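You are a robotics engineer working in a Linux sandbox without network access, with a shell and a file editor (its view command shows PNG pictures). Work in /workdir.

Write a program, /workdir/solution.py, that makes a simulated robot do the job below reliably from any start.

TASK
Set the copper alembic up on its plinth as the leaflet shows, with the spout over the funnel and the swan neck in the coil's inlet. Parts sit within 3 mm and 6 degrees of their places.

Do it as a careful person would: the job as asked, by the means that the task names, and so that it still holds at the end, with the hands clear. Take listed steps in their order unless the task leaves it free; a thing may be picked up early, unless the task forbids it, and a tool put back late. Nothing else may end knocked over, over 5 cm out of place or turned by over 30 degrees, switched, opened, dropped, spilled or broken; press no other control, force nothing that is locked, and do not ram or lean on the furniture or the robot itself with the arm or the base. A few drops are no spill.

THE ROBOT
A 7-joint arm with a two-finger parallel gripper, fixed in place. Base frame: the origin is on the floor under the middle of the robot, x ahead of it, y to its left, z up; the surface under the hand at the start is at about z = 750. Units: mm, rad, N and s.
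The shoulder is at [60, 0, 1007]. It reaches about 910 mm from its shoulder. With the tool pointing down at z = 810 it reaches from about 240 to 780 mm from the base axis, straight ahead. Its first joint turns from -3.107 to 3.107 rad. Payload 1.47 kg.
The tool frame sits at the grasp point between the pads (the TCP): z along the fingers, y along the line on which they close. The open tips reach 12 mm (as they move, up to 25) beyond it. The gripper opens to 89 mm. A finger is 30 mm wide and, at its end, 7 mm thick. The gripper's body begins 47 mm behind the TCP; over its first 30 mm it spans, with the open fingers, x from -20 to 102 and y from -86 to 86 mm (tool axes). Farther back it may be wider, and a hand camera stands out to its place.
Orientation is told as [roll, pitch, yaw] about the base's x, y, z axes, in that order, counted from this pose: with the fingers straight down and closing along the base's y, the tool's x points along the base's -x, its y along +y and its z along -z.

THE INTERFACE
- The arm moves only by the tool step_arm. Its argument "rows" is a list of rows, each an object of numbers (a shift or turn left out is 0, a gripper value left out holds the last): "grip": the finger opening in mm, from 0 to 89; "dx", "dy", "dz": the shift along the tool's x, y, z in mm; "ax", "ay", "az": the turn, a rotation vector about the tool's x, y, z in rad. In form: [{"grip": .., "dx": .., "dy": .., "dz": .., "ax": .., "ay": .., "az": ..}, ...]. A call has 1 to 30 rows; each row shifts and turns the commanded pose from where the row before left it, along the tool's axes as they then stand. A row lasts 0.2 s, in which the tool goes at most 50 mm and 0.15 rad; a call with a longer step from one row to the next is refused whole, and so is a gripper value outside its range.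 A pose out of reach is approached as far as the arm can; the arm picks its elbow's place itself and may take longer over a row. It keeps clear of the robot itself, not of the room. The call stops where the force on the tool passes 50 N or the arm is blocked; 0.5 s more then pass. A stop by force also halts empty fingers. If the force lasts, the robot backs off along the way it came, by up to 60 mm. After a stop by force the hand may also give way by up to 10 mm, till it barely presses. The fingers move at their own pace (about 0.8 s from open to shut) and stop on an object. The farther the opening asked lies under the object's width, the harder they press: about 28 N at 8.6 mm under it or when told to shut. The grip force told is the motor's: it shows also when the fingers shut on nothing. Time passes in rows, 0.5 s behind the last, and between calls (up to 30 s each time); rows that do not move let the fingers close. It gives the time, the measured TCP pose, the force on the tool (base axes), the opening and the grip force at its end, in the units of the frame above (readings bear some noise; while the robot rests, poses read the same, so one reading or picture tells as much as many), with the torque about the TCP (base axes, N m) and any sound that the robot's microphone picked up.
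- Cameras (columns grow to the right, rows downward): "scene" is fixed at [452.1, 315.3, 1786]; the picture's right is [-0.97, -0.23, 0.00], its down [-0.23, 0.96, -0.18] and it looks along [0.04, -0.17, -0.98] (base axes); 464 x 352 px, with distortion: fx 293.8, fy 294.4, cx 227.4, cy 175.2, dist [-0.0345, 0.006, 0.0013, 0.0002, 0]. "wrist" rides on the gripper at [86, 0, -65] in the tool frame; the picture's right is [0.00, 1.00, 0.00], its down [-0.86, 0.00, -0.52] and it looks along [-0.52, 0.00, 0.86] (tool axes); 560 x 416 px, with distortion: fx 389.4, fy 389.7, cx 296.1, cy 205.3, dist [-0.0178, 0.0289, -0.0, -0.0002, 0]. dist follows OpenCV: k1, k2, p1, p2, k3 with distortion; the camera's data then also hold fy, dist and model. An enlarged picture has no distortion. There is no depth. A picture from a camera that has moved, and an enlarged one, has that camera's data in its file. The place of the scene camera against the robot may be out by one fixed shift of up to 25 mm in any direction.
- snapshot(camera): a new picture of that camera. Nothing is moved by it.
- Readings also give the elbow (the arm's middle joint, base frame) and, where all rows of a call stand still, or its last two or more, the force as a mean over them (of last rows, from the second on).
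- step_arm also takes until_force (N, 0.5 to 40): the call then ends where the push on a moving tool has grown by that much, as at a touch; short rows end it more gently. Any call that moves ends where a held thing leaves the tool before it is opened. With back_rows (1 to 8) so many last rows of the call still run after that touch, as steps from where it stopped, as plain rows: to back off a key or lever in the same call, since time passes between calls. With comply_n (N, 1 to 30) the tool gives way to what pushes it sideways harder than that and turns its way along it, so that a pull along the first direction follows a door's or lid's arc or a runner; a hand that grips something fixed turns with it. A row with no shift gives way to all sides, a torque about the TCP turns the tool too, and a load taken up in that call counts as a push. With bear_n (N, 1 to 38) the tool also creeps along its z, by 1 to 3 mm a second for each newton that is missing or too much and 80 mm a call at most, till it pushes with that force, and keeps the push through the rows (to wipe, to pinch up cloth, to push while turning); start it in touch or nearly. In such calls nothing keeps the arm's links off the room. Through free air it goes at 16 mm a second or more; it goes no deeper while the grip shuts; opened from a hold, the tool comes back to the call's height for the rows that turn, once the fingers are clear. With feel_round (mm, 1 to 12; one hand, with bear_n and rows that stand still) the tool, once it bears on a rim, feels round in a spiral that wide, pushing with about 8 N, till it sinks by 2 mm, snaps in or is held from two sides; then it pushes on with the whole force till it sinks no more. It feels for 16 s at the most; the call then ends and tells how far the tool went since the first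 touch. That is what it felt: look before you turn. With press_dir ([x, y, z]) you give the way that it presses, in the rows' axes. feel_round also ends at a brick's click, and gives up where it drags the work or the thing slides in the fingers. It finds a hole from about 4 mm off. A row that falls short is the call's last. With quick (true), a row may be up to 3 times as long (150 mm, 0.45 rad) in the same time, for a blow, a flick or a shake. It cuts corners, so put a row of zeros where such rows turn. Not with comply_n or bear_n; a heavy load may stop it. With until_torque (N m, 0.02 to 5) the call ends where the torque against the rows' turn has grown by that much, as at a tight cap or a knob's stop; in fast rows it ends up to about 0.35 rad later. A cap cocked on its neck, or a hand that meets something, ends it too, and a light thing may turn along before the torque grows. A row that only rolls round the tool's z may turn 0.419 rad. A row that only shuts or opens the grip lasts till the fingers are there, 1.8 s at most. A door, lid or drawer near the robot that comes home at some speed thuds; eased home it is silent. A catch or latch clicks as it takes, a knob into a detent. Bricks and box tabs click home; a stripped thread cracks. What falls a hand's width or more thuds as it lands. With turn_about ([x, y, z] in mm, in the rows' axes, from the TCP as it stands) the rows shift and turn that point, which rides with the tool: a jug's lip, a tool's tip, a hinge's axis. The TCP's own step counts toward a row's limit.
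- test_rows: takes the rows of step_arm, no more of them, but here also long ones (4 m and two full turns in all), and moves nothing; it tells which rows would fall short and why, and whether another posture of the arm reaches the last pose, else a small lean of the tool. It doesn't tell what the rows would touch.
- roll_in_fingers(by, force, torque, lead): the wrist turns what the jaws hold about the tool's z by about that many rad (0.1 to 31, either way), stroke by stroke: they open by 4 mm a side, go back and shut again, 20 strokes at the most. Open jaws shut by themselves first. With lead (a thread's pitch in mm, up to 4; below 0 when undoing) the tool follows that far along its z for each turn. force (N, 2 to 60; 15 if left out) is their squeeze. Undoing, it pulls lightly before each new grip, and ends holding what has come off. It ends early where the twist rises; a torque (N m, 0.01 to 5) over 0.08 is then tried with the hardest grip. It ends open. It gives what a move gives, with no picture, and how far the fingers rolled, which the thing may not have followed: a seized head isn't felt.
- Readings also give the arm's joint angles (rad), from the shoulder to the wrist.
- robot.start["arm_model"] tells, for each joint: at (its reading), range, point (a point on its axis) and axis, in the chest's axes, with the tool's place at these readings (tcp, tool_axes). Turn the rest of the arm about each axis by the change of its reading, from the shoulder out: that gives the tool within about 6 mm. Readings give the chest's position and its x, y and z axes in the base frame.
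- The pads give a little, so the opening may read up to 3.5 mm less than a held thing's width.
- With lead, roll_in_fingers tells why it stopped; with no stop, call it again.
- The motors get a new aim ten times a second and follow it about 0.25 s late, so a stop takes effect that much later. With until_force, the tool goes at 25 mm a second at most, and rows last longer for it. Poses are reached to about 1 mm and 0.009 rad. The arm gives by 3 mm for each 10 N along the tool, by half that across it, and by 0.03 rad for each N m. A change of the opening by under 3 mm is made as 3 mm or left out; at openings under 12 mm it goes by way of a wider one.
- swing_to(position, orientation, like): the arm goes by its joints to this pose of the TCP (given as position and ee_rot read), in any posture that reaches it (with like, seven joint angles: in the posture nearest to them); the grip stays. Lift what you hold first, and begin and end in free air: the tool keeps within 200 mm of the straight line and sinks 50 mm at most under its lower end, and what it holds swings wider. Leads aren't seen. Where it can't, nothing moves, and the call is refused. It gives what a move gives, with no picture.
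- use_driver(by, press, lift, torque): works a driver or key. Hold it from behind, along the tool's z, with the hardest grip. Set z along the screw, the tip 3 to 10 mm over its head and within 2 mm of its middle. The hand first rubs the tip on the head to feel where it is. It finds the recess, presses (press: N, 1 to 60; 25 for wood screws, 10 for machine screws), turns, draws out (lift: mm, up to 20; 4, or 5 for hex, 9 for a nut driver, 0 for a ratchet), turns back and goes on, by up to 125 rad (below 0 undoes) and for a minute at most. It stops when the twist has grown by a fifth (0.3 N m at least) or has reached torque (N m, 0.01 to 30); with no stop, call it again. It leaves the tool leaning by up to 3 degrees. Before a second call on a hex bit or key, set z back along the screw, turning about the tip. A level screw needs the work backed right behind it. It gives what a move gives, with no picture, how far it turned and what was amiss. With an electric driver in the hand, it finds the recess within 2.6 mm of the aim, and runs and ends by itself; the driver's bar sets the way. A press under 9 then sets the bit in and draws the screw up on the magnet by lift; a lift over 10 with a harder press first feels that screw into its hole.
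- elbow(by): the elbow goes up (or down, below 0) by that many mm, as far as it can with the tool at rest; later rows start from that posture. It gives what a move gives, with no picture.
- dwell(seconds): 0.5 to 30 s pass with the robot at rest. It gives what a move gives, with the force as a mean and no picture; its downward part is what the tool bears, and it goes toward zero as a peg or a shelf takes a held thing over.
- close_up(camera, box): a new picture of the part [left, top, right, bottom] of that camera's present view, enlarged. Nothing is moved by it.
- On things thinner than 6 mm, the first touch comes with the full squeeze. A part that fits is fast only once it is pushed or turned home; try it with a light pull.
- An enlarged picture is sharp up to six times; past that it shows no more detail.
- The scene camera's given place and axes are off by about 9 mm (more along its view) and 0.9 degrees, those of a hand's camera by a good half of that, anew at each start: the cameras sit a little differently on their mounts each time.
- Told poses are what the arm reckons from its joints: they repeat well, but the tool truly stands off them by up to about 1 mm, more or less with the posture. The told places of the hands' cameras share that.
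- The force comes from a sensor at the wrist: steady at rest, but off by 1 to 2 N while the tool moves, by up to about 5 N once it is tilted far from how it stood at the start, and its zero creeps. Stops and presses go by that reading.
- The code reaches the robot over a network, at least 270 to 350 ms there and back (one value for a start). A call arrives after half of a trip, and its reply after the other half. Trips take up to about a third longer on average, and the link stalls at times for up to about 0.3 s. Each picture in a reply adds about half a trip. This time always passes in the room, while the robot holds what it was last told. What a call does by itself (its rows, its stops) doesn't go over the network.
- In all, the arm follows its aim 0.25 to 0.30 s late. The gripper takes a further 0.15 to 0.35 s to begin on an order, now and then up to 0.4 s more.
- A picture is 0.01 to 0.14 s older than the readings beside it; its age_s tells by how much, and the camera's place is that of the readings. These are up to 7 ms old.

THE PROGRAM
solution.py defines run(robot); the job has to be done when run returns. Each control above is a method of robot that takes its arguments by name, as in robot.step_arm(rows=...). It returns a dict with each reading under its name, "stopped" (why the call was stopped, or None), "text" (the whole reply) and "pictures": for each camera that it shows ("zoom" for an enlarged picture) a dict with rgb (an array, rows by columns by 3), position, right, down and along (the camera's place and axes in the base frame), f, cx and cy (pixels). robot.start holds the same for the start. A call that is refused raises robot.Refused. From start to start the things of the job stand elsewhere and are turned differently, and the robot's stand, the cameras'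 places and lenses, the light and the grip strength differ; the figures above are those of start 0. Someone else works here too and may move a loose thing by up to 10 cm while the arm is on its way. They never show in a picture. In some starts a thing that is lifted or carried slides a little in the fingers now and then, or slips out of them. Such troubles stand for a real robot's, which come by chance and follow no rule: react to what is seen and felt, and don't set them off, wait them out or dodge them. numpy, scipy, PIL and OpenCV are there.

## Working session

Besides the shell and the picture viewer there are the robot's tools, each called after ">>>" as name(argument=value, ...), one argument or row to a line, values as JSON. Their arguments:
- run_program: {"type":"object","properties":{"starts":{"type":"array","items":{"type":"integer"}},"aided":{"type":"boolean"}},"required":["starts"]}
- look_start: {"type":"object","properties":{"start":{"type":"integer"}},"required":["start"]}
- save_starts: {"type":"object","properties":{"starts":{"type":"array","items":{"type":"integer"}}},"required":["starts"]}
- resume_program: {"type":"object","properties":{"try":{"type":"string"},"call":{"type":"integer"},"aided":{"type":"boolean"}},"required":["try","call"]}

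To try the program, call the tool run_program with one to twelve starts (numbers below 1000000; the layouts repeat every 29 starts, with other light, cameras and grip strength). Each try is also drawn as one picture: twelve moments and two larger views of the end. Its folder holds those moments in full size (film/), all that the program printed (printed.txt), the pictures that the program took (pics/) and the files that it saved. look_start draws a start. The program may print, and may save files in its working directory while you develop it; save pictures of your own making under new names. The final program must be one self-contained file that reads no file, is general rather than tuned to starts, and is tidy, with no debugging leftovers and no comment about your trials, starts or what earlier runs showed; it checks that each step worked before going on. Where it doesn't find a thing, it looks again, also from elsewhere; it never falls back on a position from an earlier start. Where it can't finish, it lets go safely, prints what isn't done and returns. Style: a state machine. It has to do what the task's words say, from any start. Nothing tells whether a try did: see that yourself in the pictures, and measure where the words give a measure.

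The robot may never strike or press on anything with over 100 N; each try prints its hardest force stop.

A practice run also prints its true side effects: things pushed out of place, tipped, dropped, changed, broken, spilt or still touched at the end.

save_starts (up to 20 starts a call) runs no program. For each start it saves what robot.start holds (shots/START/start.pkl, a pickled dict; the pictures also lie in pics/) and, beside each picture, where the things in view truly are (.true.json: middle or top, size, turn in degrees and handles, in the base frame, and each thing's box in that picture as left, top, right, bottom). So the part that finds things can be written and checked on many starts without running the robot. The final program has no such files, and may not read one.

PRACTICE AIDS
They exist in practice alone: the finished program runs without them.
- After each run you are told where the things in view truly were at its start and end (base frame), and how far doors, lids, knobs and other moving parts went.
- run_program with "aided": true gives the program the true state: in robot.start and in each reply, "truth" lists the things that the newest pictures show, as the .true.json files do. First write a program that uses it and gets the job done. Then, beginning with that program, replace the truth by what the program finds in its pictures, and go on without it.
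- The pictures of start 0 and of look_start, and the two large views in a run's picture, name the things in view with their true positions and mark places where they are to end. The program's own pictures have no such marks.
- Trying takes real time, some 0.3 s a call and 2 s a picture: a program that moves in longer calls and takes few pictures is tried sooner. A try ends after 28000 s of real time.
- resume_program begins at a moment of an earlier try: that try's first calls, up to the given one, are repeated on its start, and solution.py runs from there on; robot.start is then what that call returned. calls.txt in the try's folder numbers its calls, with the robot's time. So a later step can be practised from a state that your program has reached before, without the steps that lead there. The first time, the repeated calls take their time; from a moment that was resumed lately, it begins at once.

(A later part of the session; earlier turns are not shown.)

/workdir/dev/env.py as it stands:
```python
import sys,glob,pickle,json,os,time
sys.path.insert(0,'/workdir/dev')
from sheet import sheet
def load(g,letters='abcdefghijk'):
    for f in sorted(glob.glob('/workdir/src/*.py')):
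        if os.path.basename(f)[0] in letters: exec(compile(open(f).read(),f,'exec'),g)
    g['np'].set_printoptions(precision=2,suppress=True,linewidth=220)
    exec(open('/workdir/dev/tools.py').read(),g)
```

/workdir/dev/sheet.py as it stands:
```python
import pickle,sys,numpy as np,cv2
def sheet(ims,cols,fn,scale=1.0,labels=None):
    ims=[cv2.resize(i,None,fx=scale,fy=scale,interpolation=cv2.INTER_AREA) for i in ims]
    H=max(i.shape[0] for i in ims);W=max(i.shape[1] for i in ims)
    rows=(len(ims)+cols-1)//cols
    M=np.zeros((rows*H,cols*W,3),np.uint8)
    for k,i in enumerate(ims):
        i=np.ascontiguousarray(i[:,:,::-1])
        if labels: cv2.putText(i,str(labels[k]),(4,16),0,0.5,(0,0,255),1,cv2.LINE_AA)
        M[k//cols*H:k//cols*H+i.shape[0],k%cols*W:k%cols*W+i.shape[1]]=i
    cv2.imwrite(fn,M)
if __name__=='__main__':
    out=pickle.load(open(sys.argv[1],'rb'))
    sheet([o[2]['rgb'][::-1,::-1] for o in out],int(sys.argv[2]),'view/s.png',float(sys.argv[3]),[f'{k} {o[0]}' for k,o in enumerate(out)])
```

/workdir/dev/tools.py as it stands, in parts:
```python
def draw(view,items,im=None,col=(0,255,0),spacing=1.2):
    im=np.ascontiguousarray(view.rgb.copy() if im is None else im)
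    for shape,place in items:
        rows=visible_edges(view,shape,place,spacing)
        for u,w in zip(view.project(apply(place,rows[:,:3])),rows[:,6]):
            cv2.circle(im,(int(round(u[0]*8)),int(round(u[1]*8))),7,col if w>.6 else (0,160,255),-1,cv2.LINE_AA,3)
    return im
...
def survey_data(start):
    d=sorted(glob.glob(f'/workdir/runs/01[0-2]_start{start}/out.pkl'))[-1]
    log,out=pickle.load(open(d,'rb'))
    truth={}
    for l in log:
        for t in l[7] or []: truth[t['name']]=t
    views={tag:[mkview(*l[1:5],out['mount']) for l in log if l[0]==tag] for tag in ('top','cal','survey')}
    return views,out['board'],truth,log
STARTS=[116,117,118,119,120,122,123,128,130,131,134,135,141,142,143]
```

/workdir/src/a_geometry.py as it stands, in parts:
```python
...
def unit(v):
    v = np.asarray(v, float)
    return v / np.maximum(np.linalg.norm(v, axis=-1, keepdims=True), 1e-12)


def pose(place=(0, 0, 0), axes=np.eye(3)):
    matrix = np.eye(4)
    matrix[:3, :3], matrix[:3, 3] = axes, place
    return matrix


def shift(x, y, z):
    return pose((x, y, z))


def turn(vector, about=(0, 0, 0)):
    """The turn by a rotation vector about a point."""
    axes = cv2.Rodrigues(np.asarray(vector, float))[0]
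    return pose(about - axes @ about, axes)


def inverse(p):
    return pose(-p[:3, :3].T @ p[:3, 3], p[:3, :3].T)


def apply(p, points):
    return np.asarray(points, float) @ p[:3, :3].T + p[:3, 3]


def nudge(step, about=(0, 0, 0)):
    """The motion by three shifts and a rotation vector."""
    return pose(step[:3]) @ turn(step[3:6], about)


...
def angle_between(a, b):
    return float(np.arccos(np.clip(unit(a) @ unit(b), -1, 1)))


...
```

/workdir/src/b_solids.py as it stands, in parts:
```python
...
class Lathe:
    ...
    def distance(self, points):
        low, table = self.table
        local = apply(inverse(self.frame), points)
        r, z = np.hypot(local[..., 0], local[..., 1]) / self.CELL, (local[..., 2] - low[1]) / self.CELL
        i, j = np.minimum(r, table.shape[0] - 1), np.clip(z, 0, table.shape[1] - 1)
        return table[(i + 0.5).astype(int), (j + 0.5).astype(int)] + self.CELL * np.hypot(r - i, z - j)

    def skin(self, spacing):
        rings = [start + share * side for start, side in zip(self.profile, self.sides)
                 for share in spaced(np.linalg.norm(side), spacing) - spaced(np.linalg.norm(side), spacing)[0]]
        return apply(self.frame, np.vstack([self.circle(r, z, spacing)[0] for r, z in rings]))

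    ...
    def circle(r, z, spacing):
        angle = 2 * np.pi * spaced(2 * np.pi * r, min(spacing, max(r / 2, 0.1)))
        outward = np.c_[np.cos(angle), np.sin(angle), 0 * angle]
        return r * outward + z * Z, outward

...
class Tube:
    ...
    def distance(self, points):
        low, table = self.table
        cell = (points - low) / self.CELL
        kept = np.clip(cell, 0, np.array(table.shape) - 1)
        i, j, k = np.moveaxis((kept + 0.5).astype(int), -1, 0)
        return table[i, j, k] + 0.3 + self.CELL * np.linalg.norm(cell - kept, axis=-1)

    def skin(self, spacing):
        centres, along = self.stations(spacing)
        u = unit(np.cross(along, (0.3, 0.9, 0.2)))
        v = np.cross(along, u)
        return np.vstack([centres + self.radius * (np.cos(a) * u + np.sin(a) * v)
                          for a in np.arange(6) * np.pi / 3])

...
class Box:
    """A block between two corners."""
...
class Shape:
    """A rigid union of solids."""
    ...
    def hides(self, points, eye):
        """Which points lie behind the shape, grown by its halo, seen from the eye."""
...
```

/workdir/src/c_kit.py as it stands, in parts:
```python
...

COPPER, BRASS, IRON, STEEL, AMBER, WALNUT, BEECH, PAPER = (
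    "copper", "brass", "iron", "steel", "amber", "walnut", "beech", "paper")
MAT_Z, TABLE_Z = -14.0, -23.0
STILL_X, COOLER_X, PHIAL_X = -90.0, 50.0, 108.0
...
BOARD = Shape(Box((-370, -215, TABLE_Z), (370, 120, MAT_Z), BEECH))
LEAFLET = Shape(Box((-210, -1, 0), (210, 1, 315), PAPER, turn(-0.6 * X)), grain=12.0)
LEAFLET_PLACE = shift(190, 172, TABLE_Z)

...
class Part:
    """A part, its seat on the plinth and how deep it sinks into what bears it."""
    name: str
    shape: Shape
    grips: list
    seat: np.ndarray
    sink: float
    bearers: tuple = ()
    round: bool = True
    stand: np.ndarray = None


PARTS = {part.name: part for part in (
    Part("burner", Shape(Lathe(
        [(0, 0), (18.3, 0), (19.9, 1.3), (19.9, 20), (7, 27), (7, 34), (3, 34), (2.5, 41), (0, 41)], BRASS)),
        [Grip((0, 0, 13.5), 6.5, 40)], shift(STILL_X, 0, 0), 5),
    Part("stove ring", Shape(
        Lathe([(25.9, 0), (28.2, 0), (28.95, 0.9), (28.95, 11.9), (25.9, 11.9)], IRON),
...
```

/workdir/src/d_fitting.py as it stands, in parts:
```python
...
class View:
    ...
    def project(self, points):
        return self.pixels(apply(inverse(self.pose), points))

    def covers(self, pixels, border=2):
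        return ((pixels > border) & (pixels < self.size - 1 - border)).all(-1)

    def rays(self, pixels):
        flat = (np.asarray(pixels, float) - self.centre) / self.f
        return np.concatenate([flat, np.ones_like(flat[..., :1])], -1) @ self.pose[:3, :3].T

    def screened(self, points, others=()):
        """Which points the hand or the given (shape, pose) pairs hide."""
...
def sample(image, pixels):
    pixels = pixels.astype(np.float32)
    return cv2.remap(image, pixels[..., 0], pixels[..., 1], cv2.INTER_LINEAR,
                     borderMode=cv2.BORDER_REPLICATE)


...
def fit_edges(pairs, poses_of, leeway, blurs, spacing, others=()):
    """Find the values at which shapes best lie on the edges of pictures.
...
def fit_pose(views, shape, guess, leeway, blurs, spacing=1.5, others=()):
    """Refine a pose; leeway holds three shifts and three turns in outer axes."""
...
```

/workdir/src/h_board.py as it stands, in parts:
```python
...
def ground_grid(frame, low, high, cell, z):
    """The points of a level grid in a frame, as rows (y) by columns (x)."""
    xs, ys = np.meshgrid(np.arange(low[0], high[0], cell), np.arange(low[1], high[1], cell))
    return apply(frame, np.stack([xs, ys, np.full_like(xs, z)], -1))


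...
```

```bash
cd /workdir && cat > /tmp/t.py <<'E'
import sys; sys.path.insert(0,'/workdir/dev')
from env import *; load(globals(),'abcdefgh')
REF=pickle.load(open('dev/ref.pkl','rb'))
D={}
def feats(rgb): 
    l=np.log(rgb.astype(np.float32)+6); return np.stack([l[...,1],l[...,0]-l[...,1],l[...,1]-l[...,2]],-1)
mats=[]
for s in STARTS:
    V,board,truth,log=survey_data(s)
    for v in V['survey']:
        F=feats(cv2.GaussianBlur(v.rgb,(0,0),.8))
        def col(P):
            P=P[v.covers(v.project(P),3)];P=P[~v.screened(P)]
            return sample(F,v.project(P)[None])[0] if len(P) else np.zeros((0,3))
        m=np.median(col(ground_grid(board,(-360,-205),(360,110),12,MAT_Z).reshape(-1,3)),0);mats.append(m)
        D.setdefault('mat',[]).append(col(ground_grid(board,(-360,-205),(360,110),22,MAT_Z).reshape(-1,3))-m)
        D.setdefault('table',[]).append(col(np.r_[ground_grid(board,(-410,-250),(400,-225),12,TABLE_Z).reshape(-1,3),ground_grid(board,(-400,135),(-120,280),22,TABLE_Z).reshape(-1,3)])-m)
        D.setdefault('plinth',[]).append(col(ground_grid(board,(-135,-45),(135,45),9,0).reshape(-1,3))-m)
        D.setdefault('rim',[]).append(col(ground_grid(board,(-360,-212.5),(360,-212),4,MAT_Z).reshape(-1,3))-m)
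        for name,part in PARTS.items():
            p=REF[s][name];eye=apply(inverse(p),v.pose[:3,3])
            P=part.shape.skin[::5];P=P[~part.shape.hides(P,eye)]
            D.setdefault(name,[]).append(col(apply(p,P))-m)
mats=np.array(mats);print(mats.mean(0),mats.std(0),mats.min(0),mats.max(0))
ims=[]
for k in D:
    d=np.vstack(D[k]);D[k]=d;print(k,len(d),np.percentile(d,[10,50,90],axis=0).T.ravel())
    a=np.histogram2d(d[:,2],d[:,1],(150,150),((-.5,1.5),(-.3,1.7)))[0][::-1];b=np.histogram2d(d[:,0],d[:,1],(150,150),((-2.5,1),(-.3,1.7)))[0][::-1]
    im=np.vstack([a/a.max(),b/b.max()])**.35;im=cv2.cvtColor((255-255*im).astype(np.uint8),cv2.COLOR_GRAY2RGB)
    im[:,int(.3*75)]=im[:,int(.8*75)]=im[:,int(1.3*75)]=im[112]=im[75]=im[37]=im[150+43]=im[150+86]=(200,200,255);im[150]=im[:,0]=0
    ims.append(im)
pickle.dump(D,open('dev/colours.pkl','wb'))
sheet(ims,9,'view/a.png',1.3,list(D))
E
python /tmp/t.py
```

```text
[ 4.94 -0.12  0.11] [0.09 0.03 0.03] [ 4.74 -0.18  0.04] [ 5.2  -0.07  0.17]
mat 27069 [-0.56  0.    0.11 -0.01  0.    0.38 -0.02  0.    0.11]
table 10090 [-0.06  0.17  0.27  0.22  0.23  0.25 -0.    0.03  0.06]
plinth 19717 [-0.67 -0.44 -0.28  0.32  0.37  0.41  0.02  0.08  0.34]
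rim 6216 [-0.36 -0.01  0.13  0.29  0.32  0.36  0.15  0.21  0.24]
burner 1925 [-0.51 -0.13  0.34  0.13  0.29  0.39  0.11  0.38  0.65]
stove ring 4485 [-1.32 -0.92 -0.45  0.03  0.1   0.22 -0.1  -0.05  0.01]
boiler 7160 [-1.47 -0.62 -0.19  0.25  0.66  1.14  0.1   0.4   0.66]
column 4378 [-1.22 -0.65 -0.19  0.31  0.56  0.91  0.11  0.31  0.57]
sieve 1970 [-0.22  0.01  0.32  0.07  0.13  0.17 -0.11 -0.07 -0.03]
helmet 3268 [-0.96 -0.61 -0.23  0.21  0.59  0.77  0.07  0.34  0.53]
pedestal 2710 [-1.14 -0.82 -0.4   0.03  0.12  0.15 -0.12 -0.09 -0.02]
phial 2015 [-1.1  -0.42 -0.05  0.11  0.27  0.58 -0.02  0.04  0.15]
funnel 1250 [-0.29  0.06  0.32  0.1   0.15  0.19 -0.07 -0.05 -0.01]
bucket 6219 [-1.5  -0.72 -0.24  0.22  0.61  1.41  0.11  0.42  1.12]
coil 3944 [-1.17 -0.63 -0.18  0.33  0.6   0.79  0.16  0.39  0.61]
swan neck 1908 [-0.62 -0.32 -0.01  0.24  0.4   0.62  0.1   0.3   0.63]
thermometer 1229 [-0.4  -0.03  0.26  0.02  0.11  0.19 -0.1  -0.05  0.  ]
```

View /workdir/view/a.png

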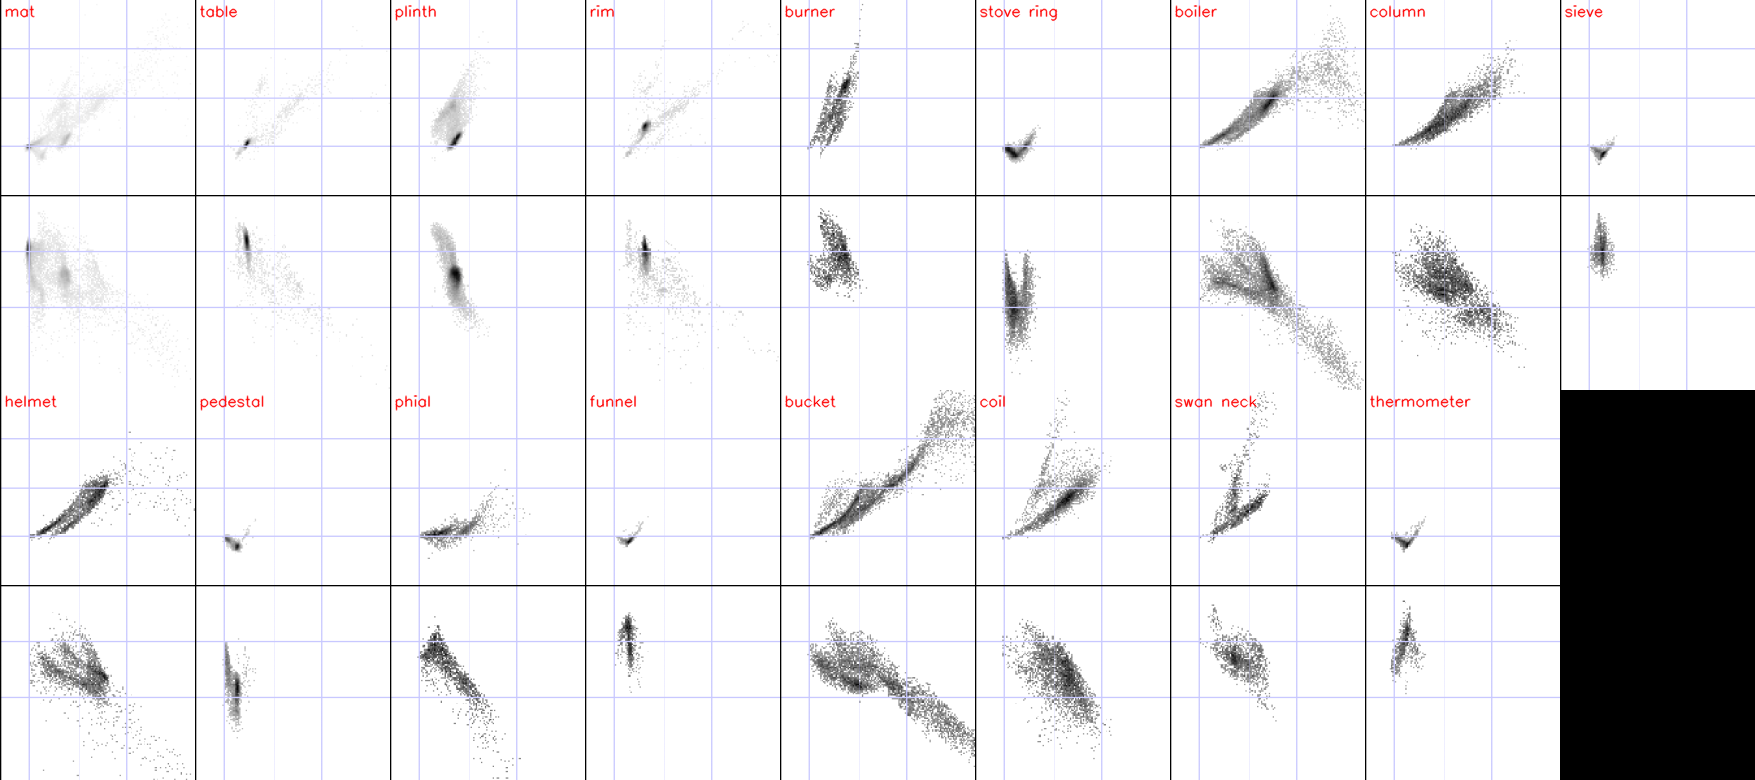

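```bash
cd /workdir && python - <<'E'
s=open('src/c_kit.py').read()
s=s.replace('''COPPER, BRASS, IRON, STEEL, AMBER, WALNUT, BEECH, PAPER = (
    "copper", "brass", "iron", "steel", "amber", "walnut", "beech", "paper")
''','''COPPER, BRASS, IRON, STEEL, AMBER, WALNUT, BEECH, PAPER, MAT, TABLE = range(10)
''')
open('src/c_kit.py','w').write(s)
E
cat > src/i_survey.py <<'E'
# ---------------------------------------------------------- finding the parts

# Each material's colours against the mat's, as middle and spread of the
# logarithms of green, red over green and green over blue.
PALETTE = (
    (MAT, (-0.1, 0.0, 0.0), (0.3, 0.035, 0.035)),
    (TABLE, (0.1, 0.235, 0.03), (0.25, 0.03, 0.035)),
    (BEECH, (-0.05, 0.31, 0.2), (0.25, 0.045, 0.05)),
    (WALNUT, (-0.45, 0.37, 0.08), (0.15, 0.03, 0.045)),
    (COPPER, (-0.6, 0.62, 0.38), (0.4, 0.17, 0.13)),
    (COPPER, (-1.3, 1.1, 0.7), (0.5, 0.3, 0.3)),
    (BRASS, (-0.05, 0.32, 0.52), (0.35, 0.07, 0.2)),
    (IRON, (-0.95, 0.12, -0.07), (0.3, 0.05, 0.05)),
    (STEEL, (0.0, 0.135, -0.07), (0.28, 0.04, 0.035)),
    (AMBER, (-0.8, 0.42, 0.07), (0.35, 0.17, 0.08)),
    (PAPER, (0.0, 0.15, 0.03), (0.25, 0.035, 0.035)))


@dataclass
class Sighting:
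    part: Part
    place: np.ndarray
    score: float


def materials(view, board):
    """How likely each pixel is to show each material."""
    logs = np.log(cv2.GaussianBlur(view.rgb, (0, 0), 0.8).astype(np.float32) + 6)
    tints = np.stack([logs[..., 1], logs[..., 0] - logs[..., 1], logs[..., 1] - logs[..., 2]], -1)
    pixels = view.project(ground_grid(board, (-360, -205), (360, 110), 6, MAT_Z))
    mat = sample(tints, pixels)[view.covers(pixels)]
    tints -= np.median(mat[mat[:, 1] < np.percentile(mat[:, 1], 10) + 0.05], axis=0)
    odds = np.zeros((10, *tints.shape[:2]), np.float32)
    for material, middle, spread in PALETTE:
        misfit = (((tints - np.float32(middle)) / np.float32(spread)) ** 2).sum(-1)
        odds[material] += (1 + misfit / 8) ** -5.5 / np.prod(spread)
    return odds / odds.sum(0)


def blot(size, pixels, radius):
    """A mask that joins dense points into their silhouette."""
    mask = np.zeros(size[::-1], np.uint8)
    columns, rows = np.round(pixels[((pixels >= 0) & (pixels < np.subtract(size, 1))).all(1)]).astype(int).T
    mask[rows, columns] = 1
    return cv2.morphologyEx(mask, cv2.MORPH_CLOSE, disc(radius))


def disc(radius):
    return cv2.getStructuringElement(cv2.MORPH_ELLIPSE, (2 * round(radius) + 1,) * 2)


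@cache
def rests(name):
    """The tilts about its x axis at which a part can lie, upright first."""
    part, tilts = PARTS[name], np.radians(np.arange(-180, 180, 2))
    spokes = part.shape.skin.mean(0) - part.shape.skin
    height = (np.outer(np.sin(tilts), spokes[:, 1]) + np.outer(np.cos(tilts), spokes[:, 2])).max(1)
    lowest = np.all([height <= np.roll(height, k) for k in range(-5, 6)], axis=0)
    return [0.0, *(tilt for tilt in tilts[lowest] if abs(tilt) > 0.3 and (tilt > 0 or tilt < -3.1 or not part.round))]


def settled(board, shape, place):
    """The pose, raised or lowered till the shape touches the table or the board."""
    points = apply(inverse(board) @ place, shape.skin)
    ground = np.where(BOARD.distance(points * (1, 1, 0) + (TABLE_Z + 4) * Z) < 0, MAT_Z, TABLE_Z)
    return pose((ground - points[:, 2]).max() * Z) @ place


class Survey:
    """Pictures of the board, and the search for things in them."""

    CELL, LOW, HIGH = 2.5, (-500, -300), (480, 380)

    def __init__(self, views, board):
        self.views, self.board = views, board
        self.materials = [materials(view, board) for view in views]
        self.seen, self.known = [], []
        for view in views:
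            pixels = np.stack(np.meshgrid(*(np.arange(0, n, 4) + 2 for n in view.size)), -1)
            hidden = view.screened(view.pose[:3, 3] + 300 * view.rays(pixels).reshape(-1, 3))
            hidden = cv2.dilate(hidden.reshape(pixels.shape[:2]).astype(np.float32), disc(1))
            self.seen.append(1 - cv2.resize(hidden, tuple(view.size)))

    def silhouette(self, view, shape, place):
        scale = view.f / np.linalg.norm(place[:3, 3] - view.pose[:3, 3])
        return blot(view.size, view.project(apply(place, shape.skin)), shape.grain * scale), scale

    def explain(self, shape, place):
        """Take a thing as known, so that it is not mistaken for another."""
        self.known.append((shape, place))
        for view, seen in zip(self.views, self.seen):
            mask, scale = self.silhouette(view, shape, place)
            seen[cv2.dilate(mask, disc(2 * scale)) > 0] = 0

    def chart(self, colours, z):
        """A level map of how likely the given materials are, over all pictures."""
        grid, total, weight = ground_grid(self.board, self.LOW, self.HIGH, self.CELL, z), 0, 0.3
        for view, odds, seen in zip(self.views, self.materials, self.seen):
            pixels = view.project(grid)
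            shown = sample(seen, pixels) * view.covers(pixels)
            total, weight = total + shown * sample(odds[colours].sum(0), pixels), weight + shown
        return (total / weight).astype(np.float32), grid

    def peaks(self, chart, grid, stamps, count):
        """The best places on a chart for any of the stamps, as (score, point, stamp's number)."""
        scores = np.array([cv2.filter2D(chart, -1, stamp, borderType=cv2.BORDER_CONSTANT) for stamp in stamps])
        best, found = scores.max(0), []
        for _ in range(count):
            row, column = np.unravel_index(best.argmax(), best.shape)
            found.append((best[row, column], grid[row, column], scores[:, row, column]))
            cv2.circle(best, (int(column), int(row)), round(25 / self.CELL), 0, -1)
        return found

    def stamp(self, points):
        """A filter that answers to the points' outline seen from above."""
        half = int(np.abs(points[:, :2]).max() / self.CELL) + 8
        inside = blot((2 * half + 1,) * 2, points[:, :2] / self.CELL + half, 2)
        around = cv2.dilate(inside, disc(6)) - cv2.dilate(inside, disc(1))
        return (inside / inside.sum() - around / around.sum()).astype(np.float32)

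    def guesses(self, part, tilt, count):
        """Likely poses of a part that rests at a tilt."""
        headings = [0.0] if part.round and not np.sin(tilt).round(2) else np.arange(24) * np.pi / 12
        turns = [turn(angle * Z) @ turn(tilt * X) @ pose(-part.shape.middle) for angle in headings]
        chart = self.chart(part.colours, MAT_Z - apply(turns[0], part.shape.skin)[:, 2].min())
        stamps = [self.stamp(apply(turned, part.shape.skin)) for turned in turns]
        for score, point, by_heading in self.peaks(*chart, stamps, count):
            if score < 0.1:
                return
            local = apply(inverse(self.board), point)
            outward = local * (1, 1, 0) - np.clip(local, (-345, -190, 0), (345, 95, 0))
            leans = [np.eye(4)]
            if 8 < np.linalg.norm(outward) < 55:
                leans.append(turn(0.28 * np.cross(Z, unit(outward))))
            crests = np.flatnonzero((by_heading >= np.roll(by_heading, 1)) & (by_heading >= np.roll(by_heading, -1)))
            for k, lean in itertools.product(crests[np.argsort(-by_heading[crests])][:3], leans):
                yield settled(self.board, part.shape, self.board @ pose(local) @ lean @ turns[k])

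    def likeness(self, part, place):
        """How well a part's silhouette covers the pixels of its colours."""
        common, either = 0, 1e-6
        for view, odds, seen in zip(self.views, self.materials, self.seen):
            if view.covers(view.project(apply(place, part.shape.middle))):
                mask, scale = self.silhouette(view, part.shape, place)
                around = cv2.dilate(mask, disc(7 * scale)) > 0
                inside, likely, shown = mask[around], odds[:, around][part.colours].sum(0), seen[around]
                common += (shown * inside) @ likely
                either += shown @ np.maximum(inside, likely)
        return common / either

    def judge(self, part, guess):
        middle = apply(guess, part.shape.middle)
        views = [view for view in self.views
                 if view.covers(view.project(middle), 10) and not view.screened(middle[None])[0]]
        views = sorted(views, key=lambda view: np.linalg.norm(view.pose[:3, 3] - middle))[:4]
        leeway = (6, 6, 2.5, 0.12, 0.12, 0.2)
        place, fit = fit_pose(views, part.shape, guess, leeway, (4, 2.5, 1.5, 0.8), 2.5, self.known)
        return Sighting(part, place, np.sqrt(fit.support * self.likeness(part, place)))
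E
python - <<'E'
s=open('/workdir/src/c_kit.py').read()
s=s.replace('''    stand: np.ndarray = None

''','''    stand: np.ndarray = None

    @property
    def colours(self):
        colours = {solid.colour for solid in self.shape.solids}
        return sorted(colours | {PAPER} if AMBER in colours else colours)

''')
open('/workdir/src/c_kit.py','w').write(s)
E
cat > /tmp/t.py <<'E'
import sys; sys.path.insert(0,'/workdir/dev')
from env import *; load(globals(),'abcdefghi')
REF=pickle.load(open('dev/ref.pkl','rb'))
print({n:np.degrees(rests(n)).round().tolist() for n in PARTS})
cols=np.array([(255,100,0),(255,255,0),(0,0,0),(0,200,255),(200,0,120),(90,50,30),(220,170,100),(255,255,255),(60,140,60),(170,150,130)],float)
ims=[]
for s in (118,128,143):
    V,board,truth,log=survey_data(s)
    t0=time.time();S=Survey(V['survey'],board);print(time.time()-t0)
    for k in (1,3,5): ims.append(np.einsum('kij,kc->ijc',S.materials[k],cols).astype(np.uint8))
    print(s,' '.join(f"{n[:4]} {S.likeness(PARTS[n],REF[s][n]):.2f}" for n in PARTS))
sheet(ims,3,'view/a.png',.9)
E
python /tmp/t.py
```

```text
{'burner': [0.0, -180.0, 90.0, 130.0], 'stove ring': [0.0, -180.0, 90.0], 'boiler': [0.0, -180.0, 118.0], 'column': [0.0, -180.0, 90.0], 'sieve': [0.0, -180.0, 106.0], 'helmet': [0.0, -180.0, 62.0, 122.0], 'pedestal': [0.0, -180.0, 86.0], 'phial': [0.0, -180.0, 90.0], 'funnel': [0.0, -180.0, 64.0], 'bucket': [0.0, -180.0, -88.0, 88.0], 'coil': [0.0, -180.0, -90.0, 90.0], 'swan neck': [0.0, -162.0, -90.0, 90.0], 'thermometer': [0.0, -180.0, -90.0, 90.0]}
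1.5678963661193848
118 burn 0.65 stov 0.65 boil 0.88 colu 0.70 siev 0.76 helm 0.84 pede 0.85 phia 0.46 funn 0.57 buck 0.89 coil 0.77 swan 0.64 ther 0.70
1.6297621726989746
128 burn 0.76 stov 0.64 boil 0.91 colu 0.76 siev 0.84 helm 0.89 pede 0.87 phia 0.49 funn 0.56 buck 0.87 coil 0.85 swan 0.74 ther 0.69
1.6008007526397705
143 burn 0.71 stov 0.66 boil 0.89 colu 0.82 siev 0.88 helm 0.85 pede 0.87 phia 0.52 funn 0.65 buck 0.87 coil 0.82 swan 0.70 ther 0.81
```

View /workdir/view/a.png

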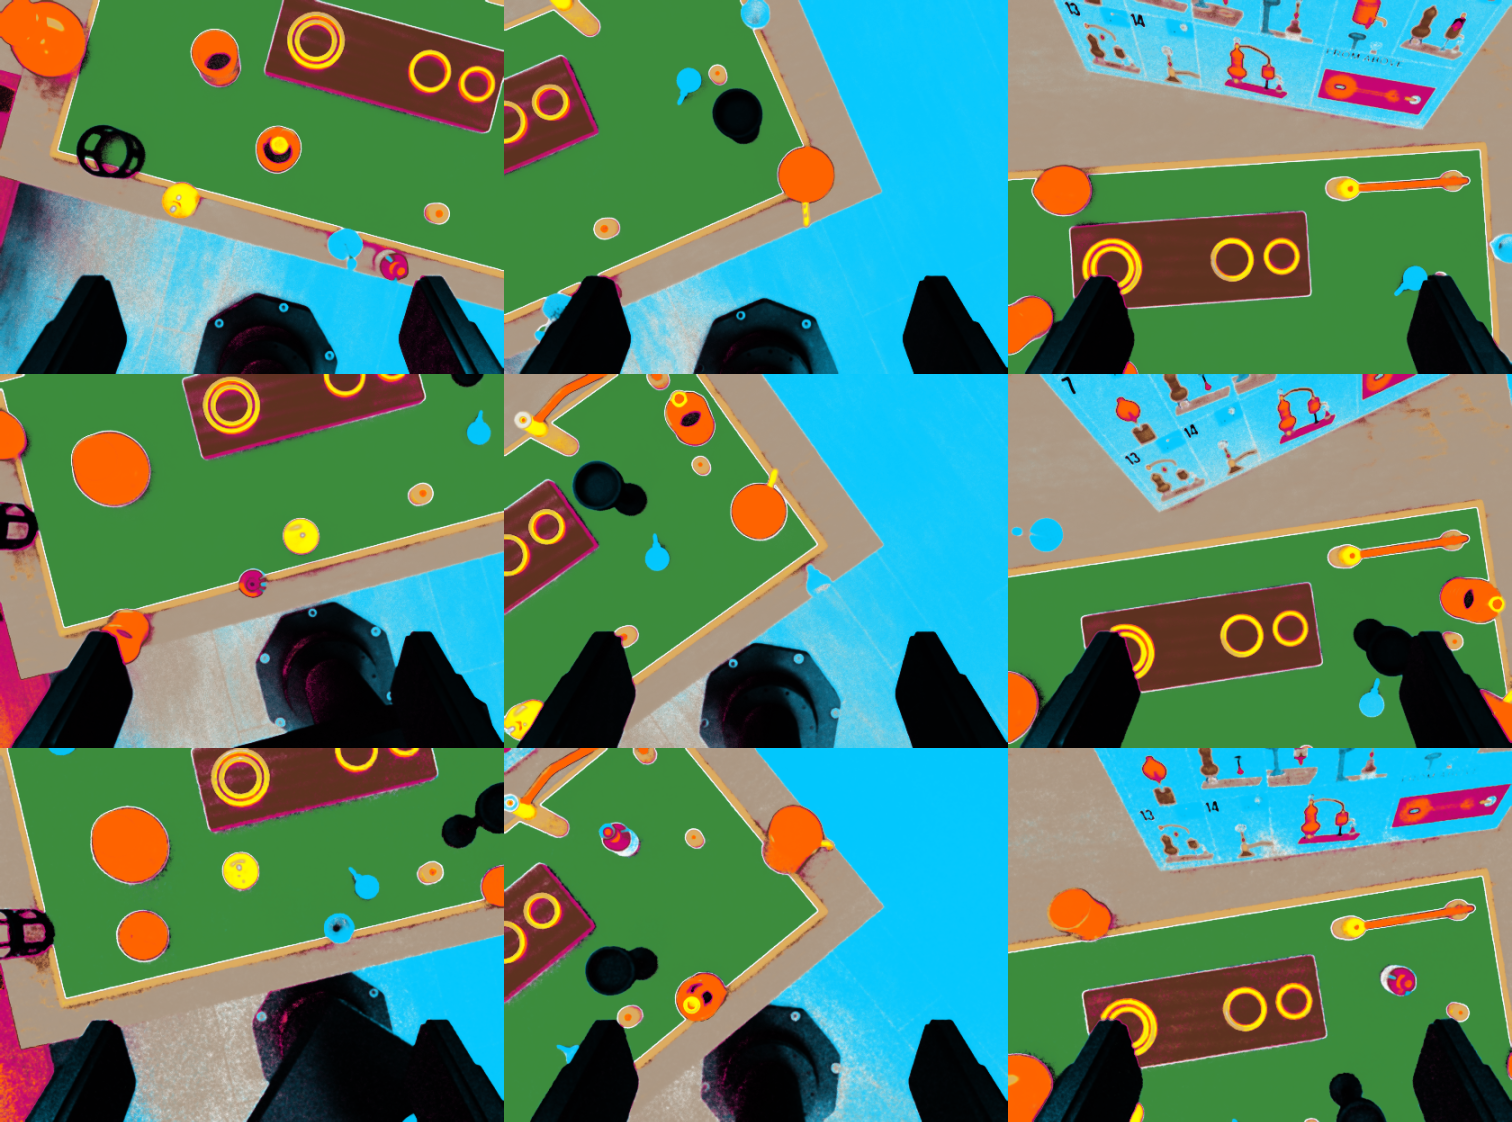

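```bash
cd /workdir && python - <<'E'
s=open('src/i_survey.py').read()
a=s.index('def blot');b=s.index('def disc')
s=s[:a]+'''def blot(size, pixels, radius):
    """A mask that joins dense points into their silhouette."""
    mask = np.zeros(size[::-1], np.uint8)
    columns, rows = np.round(pixels[((pixels >= 0) & (pixels < np.subtract(size, 1))).all(1)]).astype(int).T
    mask[rows, columns] = 1
    return cv2.morphologyEx(mask, cv2.MORPH_CLOSE, disc(radius))


'''+s[b:]
a=s.index('class Survey')
s=s[:a]+'''class Survey:
    """Pictures of the board, and the search for things in them."""

    CELL, LOW, HIGH = 2.5, (-500, -300), (480, 380)

    def __init__(self, views, board):
        self.views, self.board = views, board
        self.materials = [materials(view, board) for view in views]
        self.seen, self.known = [], []
        for view, odds in zip(views, self.materials):
            pixels = np.stack(np.meshgrid(*(np.arange(0, n, 4) + 2 for n in view.size)), -1)
            fingers = view.screened(view.pose[:3, 3] + 300 * view.rays(pixels).reshape(-1, 3))
            fingers = cv2.dilate(fingers.reshape(pixels.shape[:2]).astype(np.uint8), disc(1))
            grey = (sample(cv2.blur(odds[[STEEL, PAPER, IRON]].sum(0), (5, 5)), pixels) > 0.4).astype(np.uint8)
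            floor = cv2.morphologyEx(grey, cv2.MORPH_OPEN, disc(11))
            self.seen.append(1 - cv2.resize((fingers | floor).astype(np.float32), tuple(view.size)))

    @staticmethod
    def silhouette(view, shape, place):
        """The window of a picture round a shape, the shape's mask in it, and the pixels per mm."""
        scale = view.f / np.linalg.norm(apply(place, shape.middle) - view.pose[:3, 3])
        pixels = view.project(apply(place, shape.skin))
        low = np.clip(pixels.min(0) - 12 * scale, 0, view.size - 2).astype(int)
        high = np.clip(pixels.max(0) + 12 * scale, low + 2, view.size).astype(int)
        return np.s_[low[1]:high[1], low[0]:high[0]], blot(high - low, pixels - low, shape.grain * scale), scale

    def explain(self, shape, place):
        """Take a thing as known, so that it is not mistaken for another."""
        self.known.append((shape, place))
        for view, seen in zip(self.views, self.seen):
            window, mask, scale = self.silhouette(view, shape, place)
            seen[window][cv2.dilate(mask, disc(2 * scale)) > 0] = 0

    def chart(self, colours, z, masked=True):
        """A level map of how likely the given materials are, over all pictures."""
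        grid, total, weight = ground_grid(self.board, self.LOW, self.HIGH, self.CELL, z), 0, 0.3
        for view, odds, seen in zip(self.views, self.materials, self.seen):
            pixels = view.project(grid)
            shown = view.covers(pixels) * (sample(seen, pixels) if masked else 1)
            total, weight = total + shown * sample(odds[colours].sum(0), pixels), weight + shown
        return (total / weight).astype(np.float32), grid

    def stamp(self, points):
        """A filter that answers to the points' outline seen from above."""
        half = int(np.abs(points[:, :2]).max() / self.CELL) + 8
        inside = blot((2 * half + 1,) * 2, points[:, :2] / self.CELL + half, 2)
        around = cv2.dilate(inside, disc(6)) - cv2.dilate(inside, disc(1))
        return (inside / inside.sum() - around / around.sum()).astype(np.float32)

    def guesses(self, part, tilt, count):
        """Likely poses of a part that rests at a tilt."""
        headings = [0.0] if part.round and not np.sin(tilt).round(2) else np.arange(24) * np.pi / 12
        turns = [turn(angle * Z) @ turn(tilt * X) @ pose(-part.shape.middle) for angle in headings]
        chart, grid = self.chart(part.colours, MAT_Z - apply(turns[0], part.shape.skin)[:, 2].min())
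        scores = np.array([cv2.filter2D(chart, -1, self.stamp(apply(turned, part.shape.skin)),
                                        borderType=cv2.BORDER_CONSTANT) for turned in turns])
        best = scores.max(0)
        for _ in range(count):
            row, column = np.unravel_index(best.argmax(), best.shape)
            if best[row, column] < 0.1:
                return
            cv2.circle(best, (int(column), int(row)), round(28 / self.CELL), 0, -1)
            local, here = apply(inverse(self.board), grid[row, column]), scores[:, row, column]
            outward = local * (1, 1, 0) - np.clip(local, (-345, -190, 0), (345, 95, 0))
            leans = [np.eye(4)]
            if 8 < np.linalg.norm(outward) < 55:
                leans.append(turn(0.28 * np.cross(Z, unit(outward))))
            crests = np.flatnonzero((here >= np.roll(here, 1)) & (here >= np.roll(here, -1)))
            for k, lean in itertools.product(crests[np.argsort(-here[crests])][:3], leans):
                yield settled(self.board, part.shape, self.board @ pose(local) @ lean @ turns[k])

    def likeness(self, part, place):
        """How well a part's silhouette covers the pixels of its colours."""
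        common, either = 0, 1e-6
        for view, odds, seen in zip(self.views, self.materials, self.seen):
            if view.covers(view.project(apply(place, part.shape.middle))):
                window, mask, scale = self.silhouette(view, part.shape, place)
                shown = seen[window] * cv2.dilate(mask, disc(7 * scale))
                likely = sum(odds[colour][window] for colour in part.colours)
                common += (shown * mask * likely).sum()
                either += (shown * np.maximum(mask, likely)).sum()
        return common / either

    def judge(self, part, guess):
        middle = apply(guess, part.shape.middle)
        views = [view for view in self.views
                 if view.covers(view.project(middle), 10) and not view.screened(middle[None])[0]]
        views = sorted(views, key=lambda view: np.linalg.norm(view.pose[:3, 3] - middle))[:3]
        leeway = (6, 6, 2.5, 0.12, 0.12, 0.2)
        place, fit = fit_pose(views, part.shape, guess, leeway, (4, 2.5, 1.5, 0.8), 2.5)
        return Sighting(part, place, np.sqrt(fit.support * self.likeness(part, place)))

    def sightings(self, parts):
        found = []
        for part in parts:
            rivals = sum(bool(set(other.colours) & set(part.colours)) for other in parts)
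            guesses = [(self.likeness(part, guess), tilt, guess) for tilt in rests(part.name)
                       for guess in self.guesses(part, tilt, rivals + 2)]
            best = max((guess[0] for guess in guesses), default=0)
            for likeness, tilt, guess in guesses:
                if likeness > max(0.25, 0.65 * best):
                    sighting = self.judge(part, guess)
                    sighting.score *= 0.95 if tilt else 1
                    found.append(sighting)
        return sorted(found, key=lambda sighting: -sighting.score)

    def leaflet(self):
        """The leaflet's pose, from where its foot ends the table's bare wood."""
        chart, grid = self.chart([STEEL, PAPER], TABLE_Z, masked=False)
        bare = self.chart([TABLE], TABLE_Z, masked=False)[0]
        best, half = (-np.inf, None), 100
        cells = (np.stack(np.meshgrid(*[np.arange(-half, half + 1)] * 2, [0]), -1)[:, :, 0]) * self.CELL
        for angle in np.arange(-0.6, 0.61, 0.03):
            x, y, _ = np.moveaxis(apply(turn(-angle * Z), cells), -1, 0)
            inside = (np.abs(x) < 210) & (y > 0) & (y < 20)
            around = (np.abs(x) < 250) & (np.abs(y) < 20) & ~inside
            score = cv2.filter2D(chart - bare, -1, (inside / inside.sum() - around / around.sum()).astype(np.float32),
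                                 borderType=cv2.BORDER_CONSTANT)
            score[apply(inverse(self.board), grid)[..., 1] < 120] = -1
            if score.max() > best[0]:
                best = score.max(), pose(grid.reshape(-1, 3)[score.argmax()], self.board[:3, :3]) @ turn(angle * Z)
        return best
'''
open('src/i_survey.py','w').write(s)
E
cat > /tmp/t.py <<'E'
import sys; sys.path.insert(0,'/workdir/dev')
from env import *; load(globals(),'abcdefghi')
ims=[]
for s in STARTS[:9]:
    V,board,truth,log=survey_data(s)
    S=Survey(V['survey'],board)
    t0=time.time();sc,g=S.leaflet();t0=time.time()-t0
    views=V['survey'][4:]+V['top']+V['cal']
    def po(v): 
        p=g@nudge([v[0],v[1],0,0,0,v[2]])@turn(v[3]*X)
        return [(w.pose,p) for w in views]
    f=fit_edges([(w,LEAFLET) for w in views],po,(8,8,.03,.1),(12,8,5,3,1.5),6)
    p=po(f.values)[0][1]
    T=truth['alembic leaflet'];c=apply(inverse(p@turn(-f.values[3]*X)),T['centre'])
    print(s,round(sc,2),round(t0,1),f.values,round(f.support,2),c,np.degrees(np.arctan2(p[1,0],p[0,0])).round(1),T['yaw'])
    ims.append(draw(V['survey'][5],[(LEAFLET,p)],spacing=6))
sheet(ims,3,'view/a.png',.8)
E
python /tmp/t.py
```

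```text
116 1.13 0.3 [ 2.43  1.53  0.01 -0.13] 0.76 [ -3.51  94.27 133.2 ] -96.8 -97.0
117 1.16 0.3 [-1.93  2.32 -0.   -0.17] 0.67 [ -0.13  93.48 133.25] -101.9 -102.0
118 1.03 0.3 [-5.4   3.92 -0.03 -0.01] 0.67 [ -2.83  93.37 133.7 ] -104.4 -104.0
119 1.02 0.3 [13.26  3.33  0.01  0.  ] 0.68 [ -3.27  93.53 132.34] -92.6 -92.0
120 1.25 0.3 [-0.44 -0.39  0.02 -0.07] 0.62 [ -0.55  96.09 133.04] -80.8 -81.0
122 0.99 0.3 [ 1.71  1.6   0.01 -0.03] 0.66 [ -0.49  92.02 133.69] -94.6 -95.0
123 1.15 0.3 [ 7.23  1.24 -0.    0.11] 0.63 [-12.19  96.54 132.86] -77.1 -77.0
128 1.11 0.3 [ 6.74  1.73 -0.01  0.13] 0.64 [ -7.48  93.62 133.05] -72.7 -73.0
130 1.04 0.3 [-2.07  2.63 -0.01 -0.01] 0.59 [ -0.75  92.25 132.74] -88.4 -88.0
```

View /workdir/view/a.png

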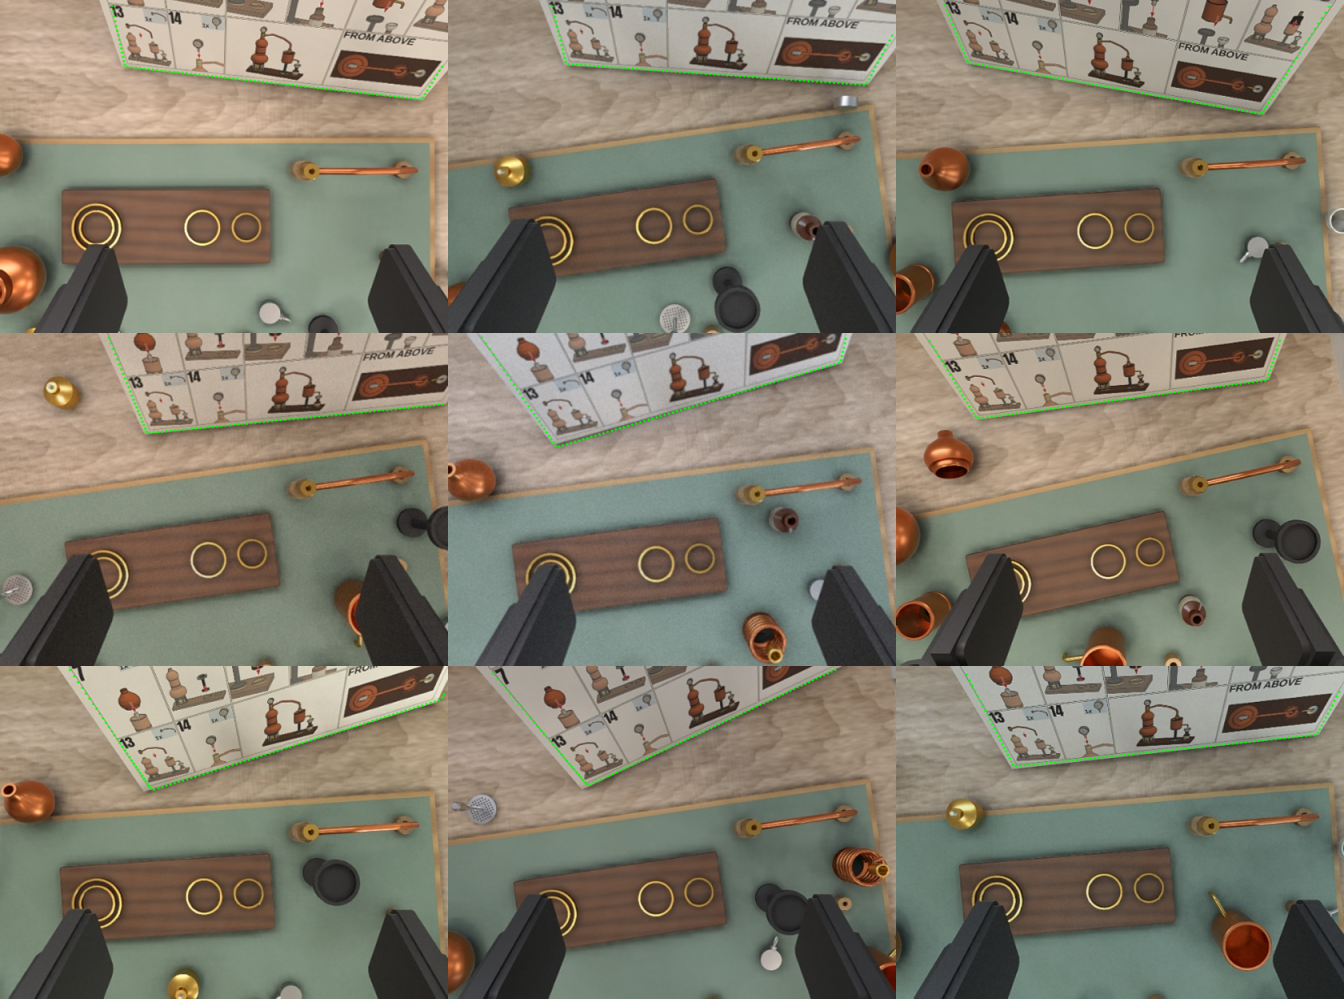

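```bash
cd /workdir && python - <<'E'
s=open('src/c_kit.py').read()
s=s.replace("LEAFLET = Shape(Box((-210, -1, 0), (210, 1, 315), PAPER, turn(-0.6 * X)), grain=12.0)\nLEAFLET_PLACE = shift(190, 172, TABLE_Z)",
"LEAFLET = Shape(Box((-210, -1, 0), (210, 1, 323), PAPER, turn(-0.61 * X)), grain=12.0)\nUNSEEN = Shape(Box((-450, -300, 0), (450, 300, 75)),\n               Box((-150, 0, 0), (450, 1, 340), frame=shift(0, 125, TABLE_Z) @ turn(-0.6 * X)), grain=30.0)")
open('src/c_kit.py','w').write(s)
s=open('src/i_survey.py').read()
s=s.replace('''        return best
''','''        leeway = (8, 8, 0.1, 1e-3, 1e-3, 0.03)
        return fit_pose(self.views, LEAFLET, best[1], leeway, (12, 8, 5, 3, 1.5), 6.0)[0]

    def find(self, parts):
        """The poses of those of the parts that the pictures show."""
        places = {}
        for sighting in self.sightings(parts):
            shape = sighting.part.shape
            points = apply(sighting.place, shape.skin[::3])
            middle = apply(sighting.place, shape.middle)
            if sighting.score > 0.36 and sighting.part.name not in places and not any(
                    np.linalg.norm(apply(place, PARTS[name].shape.middle) - middle) < 25
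                    for name, place in places.items()):
                places[sighting.part.name] = sighting.place
        return places
''')
open('src/i_survey.py','w').write(s)
E
cat > dev/t_find.py <<'E'
import sys; sys.path.insert(0,'/workdir/dev')
from env import *; load(globals(),'abcdefghi')
REF=pickle.load(open('dev/ref.pkl','rb'))
def err(part,a,b):
    d=np.linalg.norm(apply(a,part.shape.middle)-apply(b,part.shape.middle));t=np.degrees(angle_between(a[:3,2],b[:3,2]))
    y=0 if part.round else np.degrees(angle_between(a[:3,0],b[:3,0]))
    if part.name=='thermometer': y=min(y,180-y)
    return d,t,y
for s in [int(a) for a in sys.argv[1:]] or STARTS:
    V,board,truth,log=survey_data(s)
    t0=time.time();S=Survey(V['survey'],board)
    S.explain(LEAFLET,S.leaflet())
    F=S.sightings(list(PARTS.values()));S.sightings=lambda p:F
    P=S.find(0);line=[]
    for n,part in PARTS.items():
        good=[f.score for f in F if f.part is part and (lambda e:e[0]<4 and e[1]<10 and e[2]<12)(err(part,f.place,REF[s][n]))]
        c=apply(REF[s][n],part.shape.middle)
        bad=[(f.score,f.part.name[:4]+('' if f.part is not part else '*')) for f in F if (f.part is part or np.linalg.norm(apply(f.place,f.part.shape.middle)-c)<25) and not (f.part is part and (lambda e:e[0]<7 and e[1]<25)(err(part,f.place,REF[s][n])))]
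        g=max(good,default=0);b=max(bad,default=(0,''))
        e=err(part,P[n],REF[s][n]) if n in P else None
        if e is None or e[0]>4 or e[1]>10 or e[2]>12 or g<b[0]+.04 or g<.45: line.append(f"{n[:4]} {g:.2f} vs {b[0]:.2f}{b[1]} "+('MISS' if e is None else str(np.round(e).astype(int))))
    print(s,len(F),round(time.time()-t0),' | '.join(line),flush=True)
E
export OMP_NUM_THREADS=1 OPENBLAS_NUM_THREADS=1; (python dev/t_find.py 116 117 118 119 120 122 123 128 > /tmp/o1 2>&1 &  python dev/t_find.py 130 131 134 135 141 142 143 > /tmp/o2 2>&1; wait); cat /tmp/o1 /tmp/o2
```

```text
116 380 44 stov 0.60 vs 0.58stov* [0 0 0] | buck 0.71 vs 0.70buck* [0 0 0] | coil 0.60 vs 0.57colu [0 0 2]
117 381 40 stov 0.60 vs 0.58stov* [0 0 0] | funn 0.00 vs 0.38funn* MISS | coil 0.62 vs 0.60colu [0 0 1] | ther 0.00 vs 0.50ther* [323  87  56]
118 370 35 burn 0.00 vs 0.44burn* [5 8 0] | stov 0.53 vs 0.50stov* [1 0 0] | colu 0.56 vs 0.54colu* [3 1 0] | helm 0.58 vs 0.61helm* [0 1 0] | phia 0.49 vs 0.46phia* [1 1 0] | buck 0.72 vs 0.73buck* [23  4 79] | coil 0.54 vs 0.54colu [0 0 9] | ther 0.45 vs 0.42ther* [3 7 7]
119 297 32 burn 0.71 vs 0.69burn* [0 0 0] | stov 0.64 vs 0.61stov* [0 0 0] | buck 0.75 vs 0.71buck* [0 0 0] | coil 0.00 vs 0.54colu [ 0  0 26]
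120 373 32 burn 0.62 vs 0.60burn* [0 0 0] | stov 0.00 vs 0.37stov* [ 3 91  0] | helm 0.60 vs 0.69helm* [0 0 0] | buck 0.72 vs 0.72buck* [ 34   5 163] | coil 0.00 vs 0.50colu [  2   0 113]
122 339 34 burn 0.70 vs 0.67burn* [0 0 0] | stov 0.62 vs 0.60stov* [0 0 0] | coil 0.00 vs 0.61colu [ 0  0 24]
123 340 32 stov 0.52 vs 0.50stov* [0 0 0] | buck 0.62 vs 0.58buck* [0 1 1] | coil 0.00 vs 0.55colu [ 0  0 40]
128 300 28 stov 0.00 vs 0.36stov* MISS | buck 0.64 vs 0.61buck* [0 0 1] | coil 0.00 vs 0.54colu [ 1  1 79]
130 303 32 stov 0.64 vs 0.61stov* [0 0 0] | helm 0.65 vs 0.62helm* [0 0 0] | buck 0.66 vs 0.62buck* [1 0 0]
131 307 37 stov 0.60 vs 0.57stov* [0 0 0] | funn 0.00 vs 0.45funn* MISS
134 320 35 stov 0.00 vs 0.36stov* MISS | phia 0.00 vs 0.24phia* MISS | coil 0.61 vs 0.54colu [ 0  0 23]
135 429 41 stov 0.48 vs 0.47stov* [0 0 0] | buck 0.00 vs 0.64buck* [15  0 55] | coil 0.00 vs 0.50colu [  0   1 108] | ther 0.53 vs 0.47ther* [ 4 13 13]
141 361 31 stov 0.57 vs 0.55stov* [0 0 0] | coil 0.57 vs 0.55colu [1 0 1]
142 324 29 stov 0.54 vs 0.51stov* [0 0 0] | buck 0.75 vs 0.71buck* [0 0 0] | coil 0.00 vs 0.53colu [  1   0 102]
143 326 29 stov 0.59 vs 0.57stov* [2 0 0] | buck 0.65 vs 0.66buck* [12  1 32]
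```

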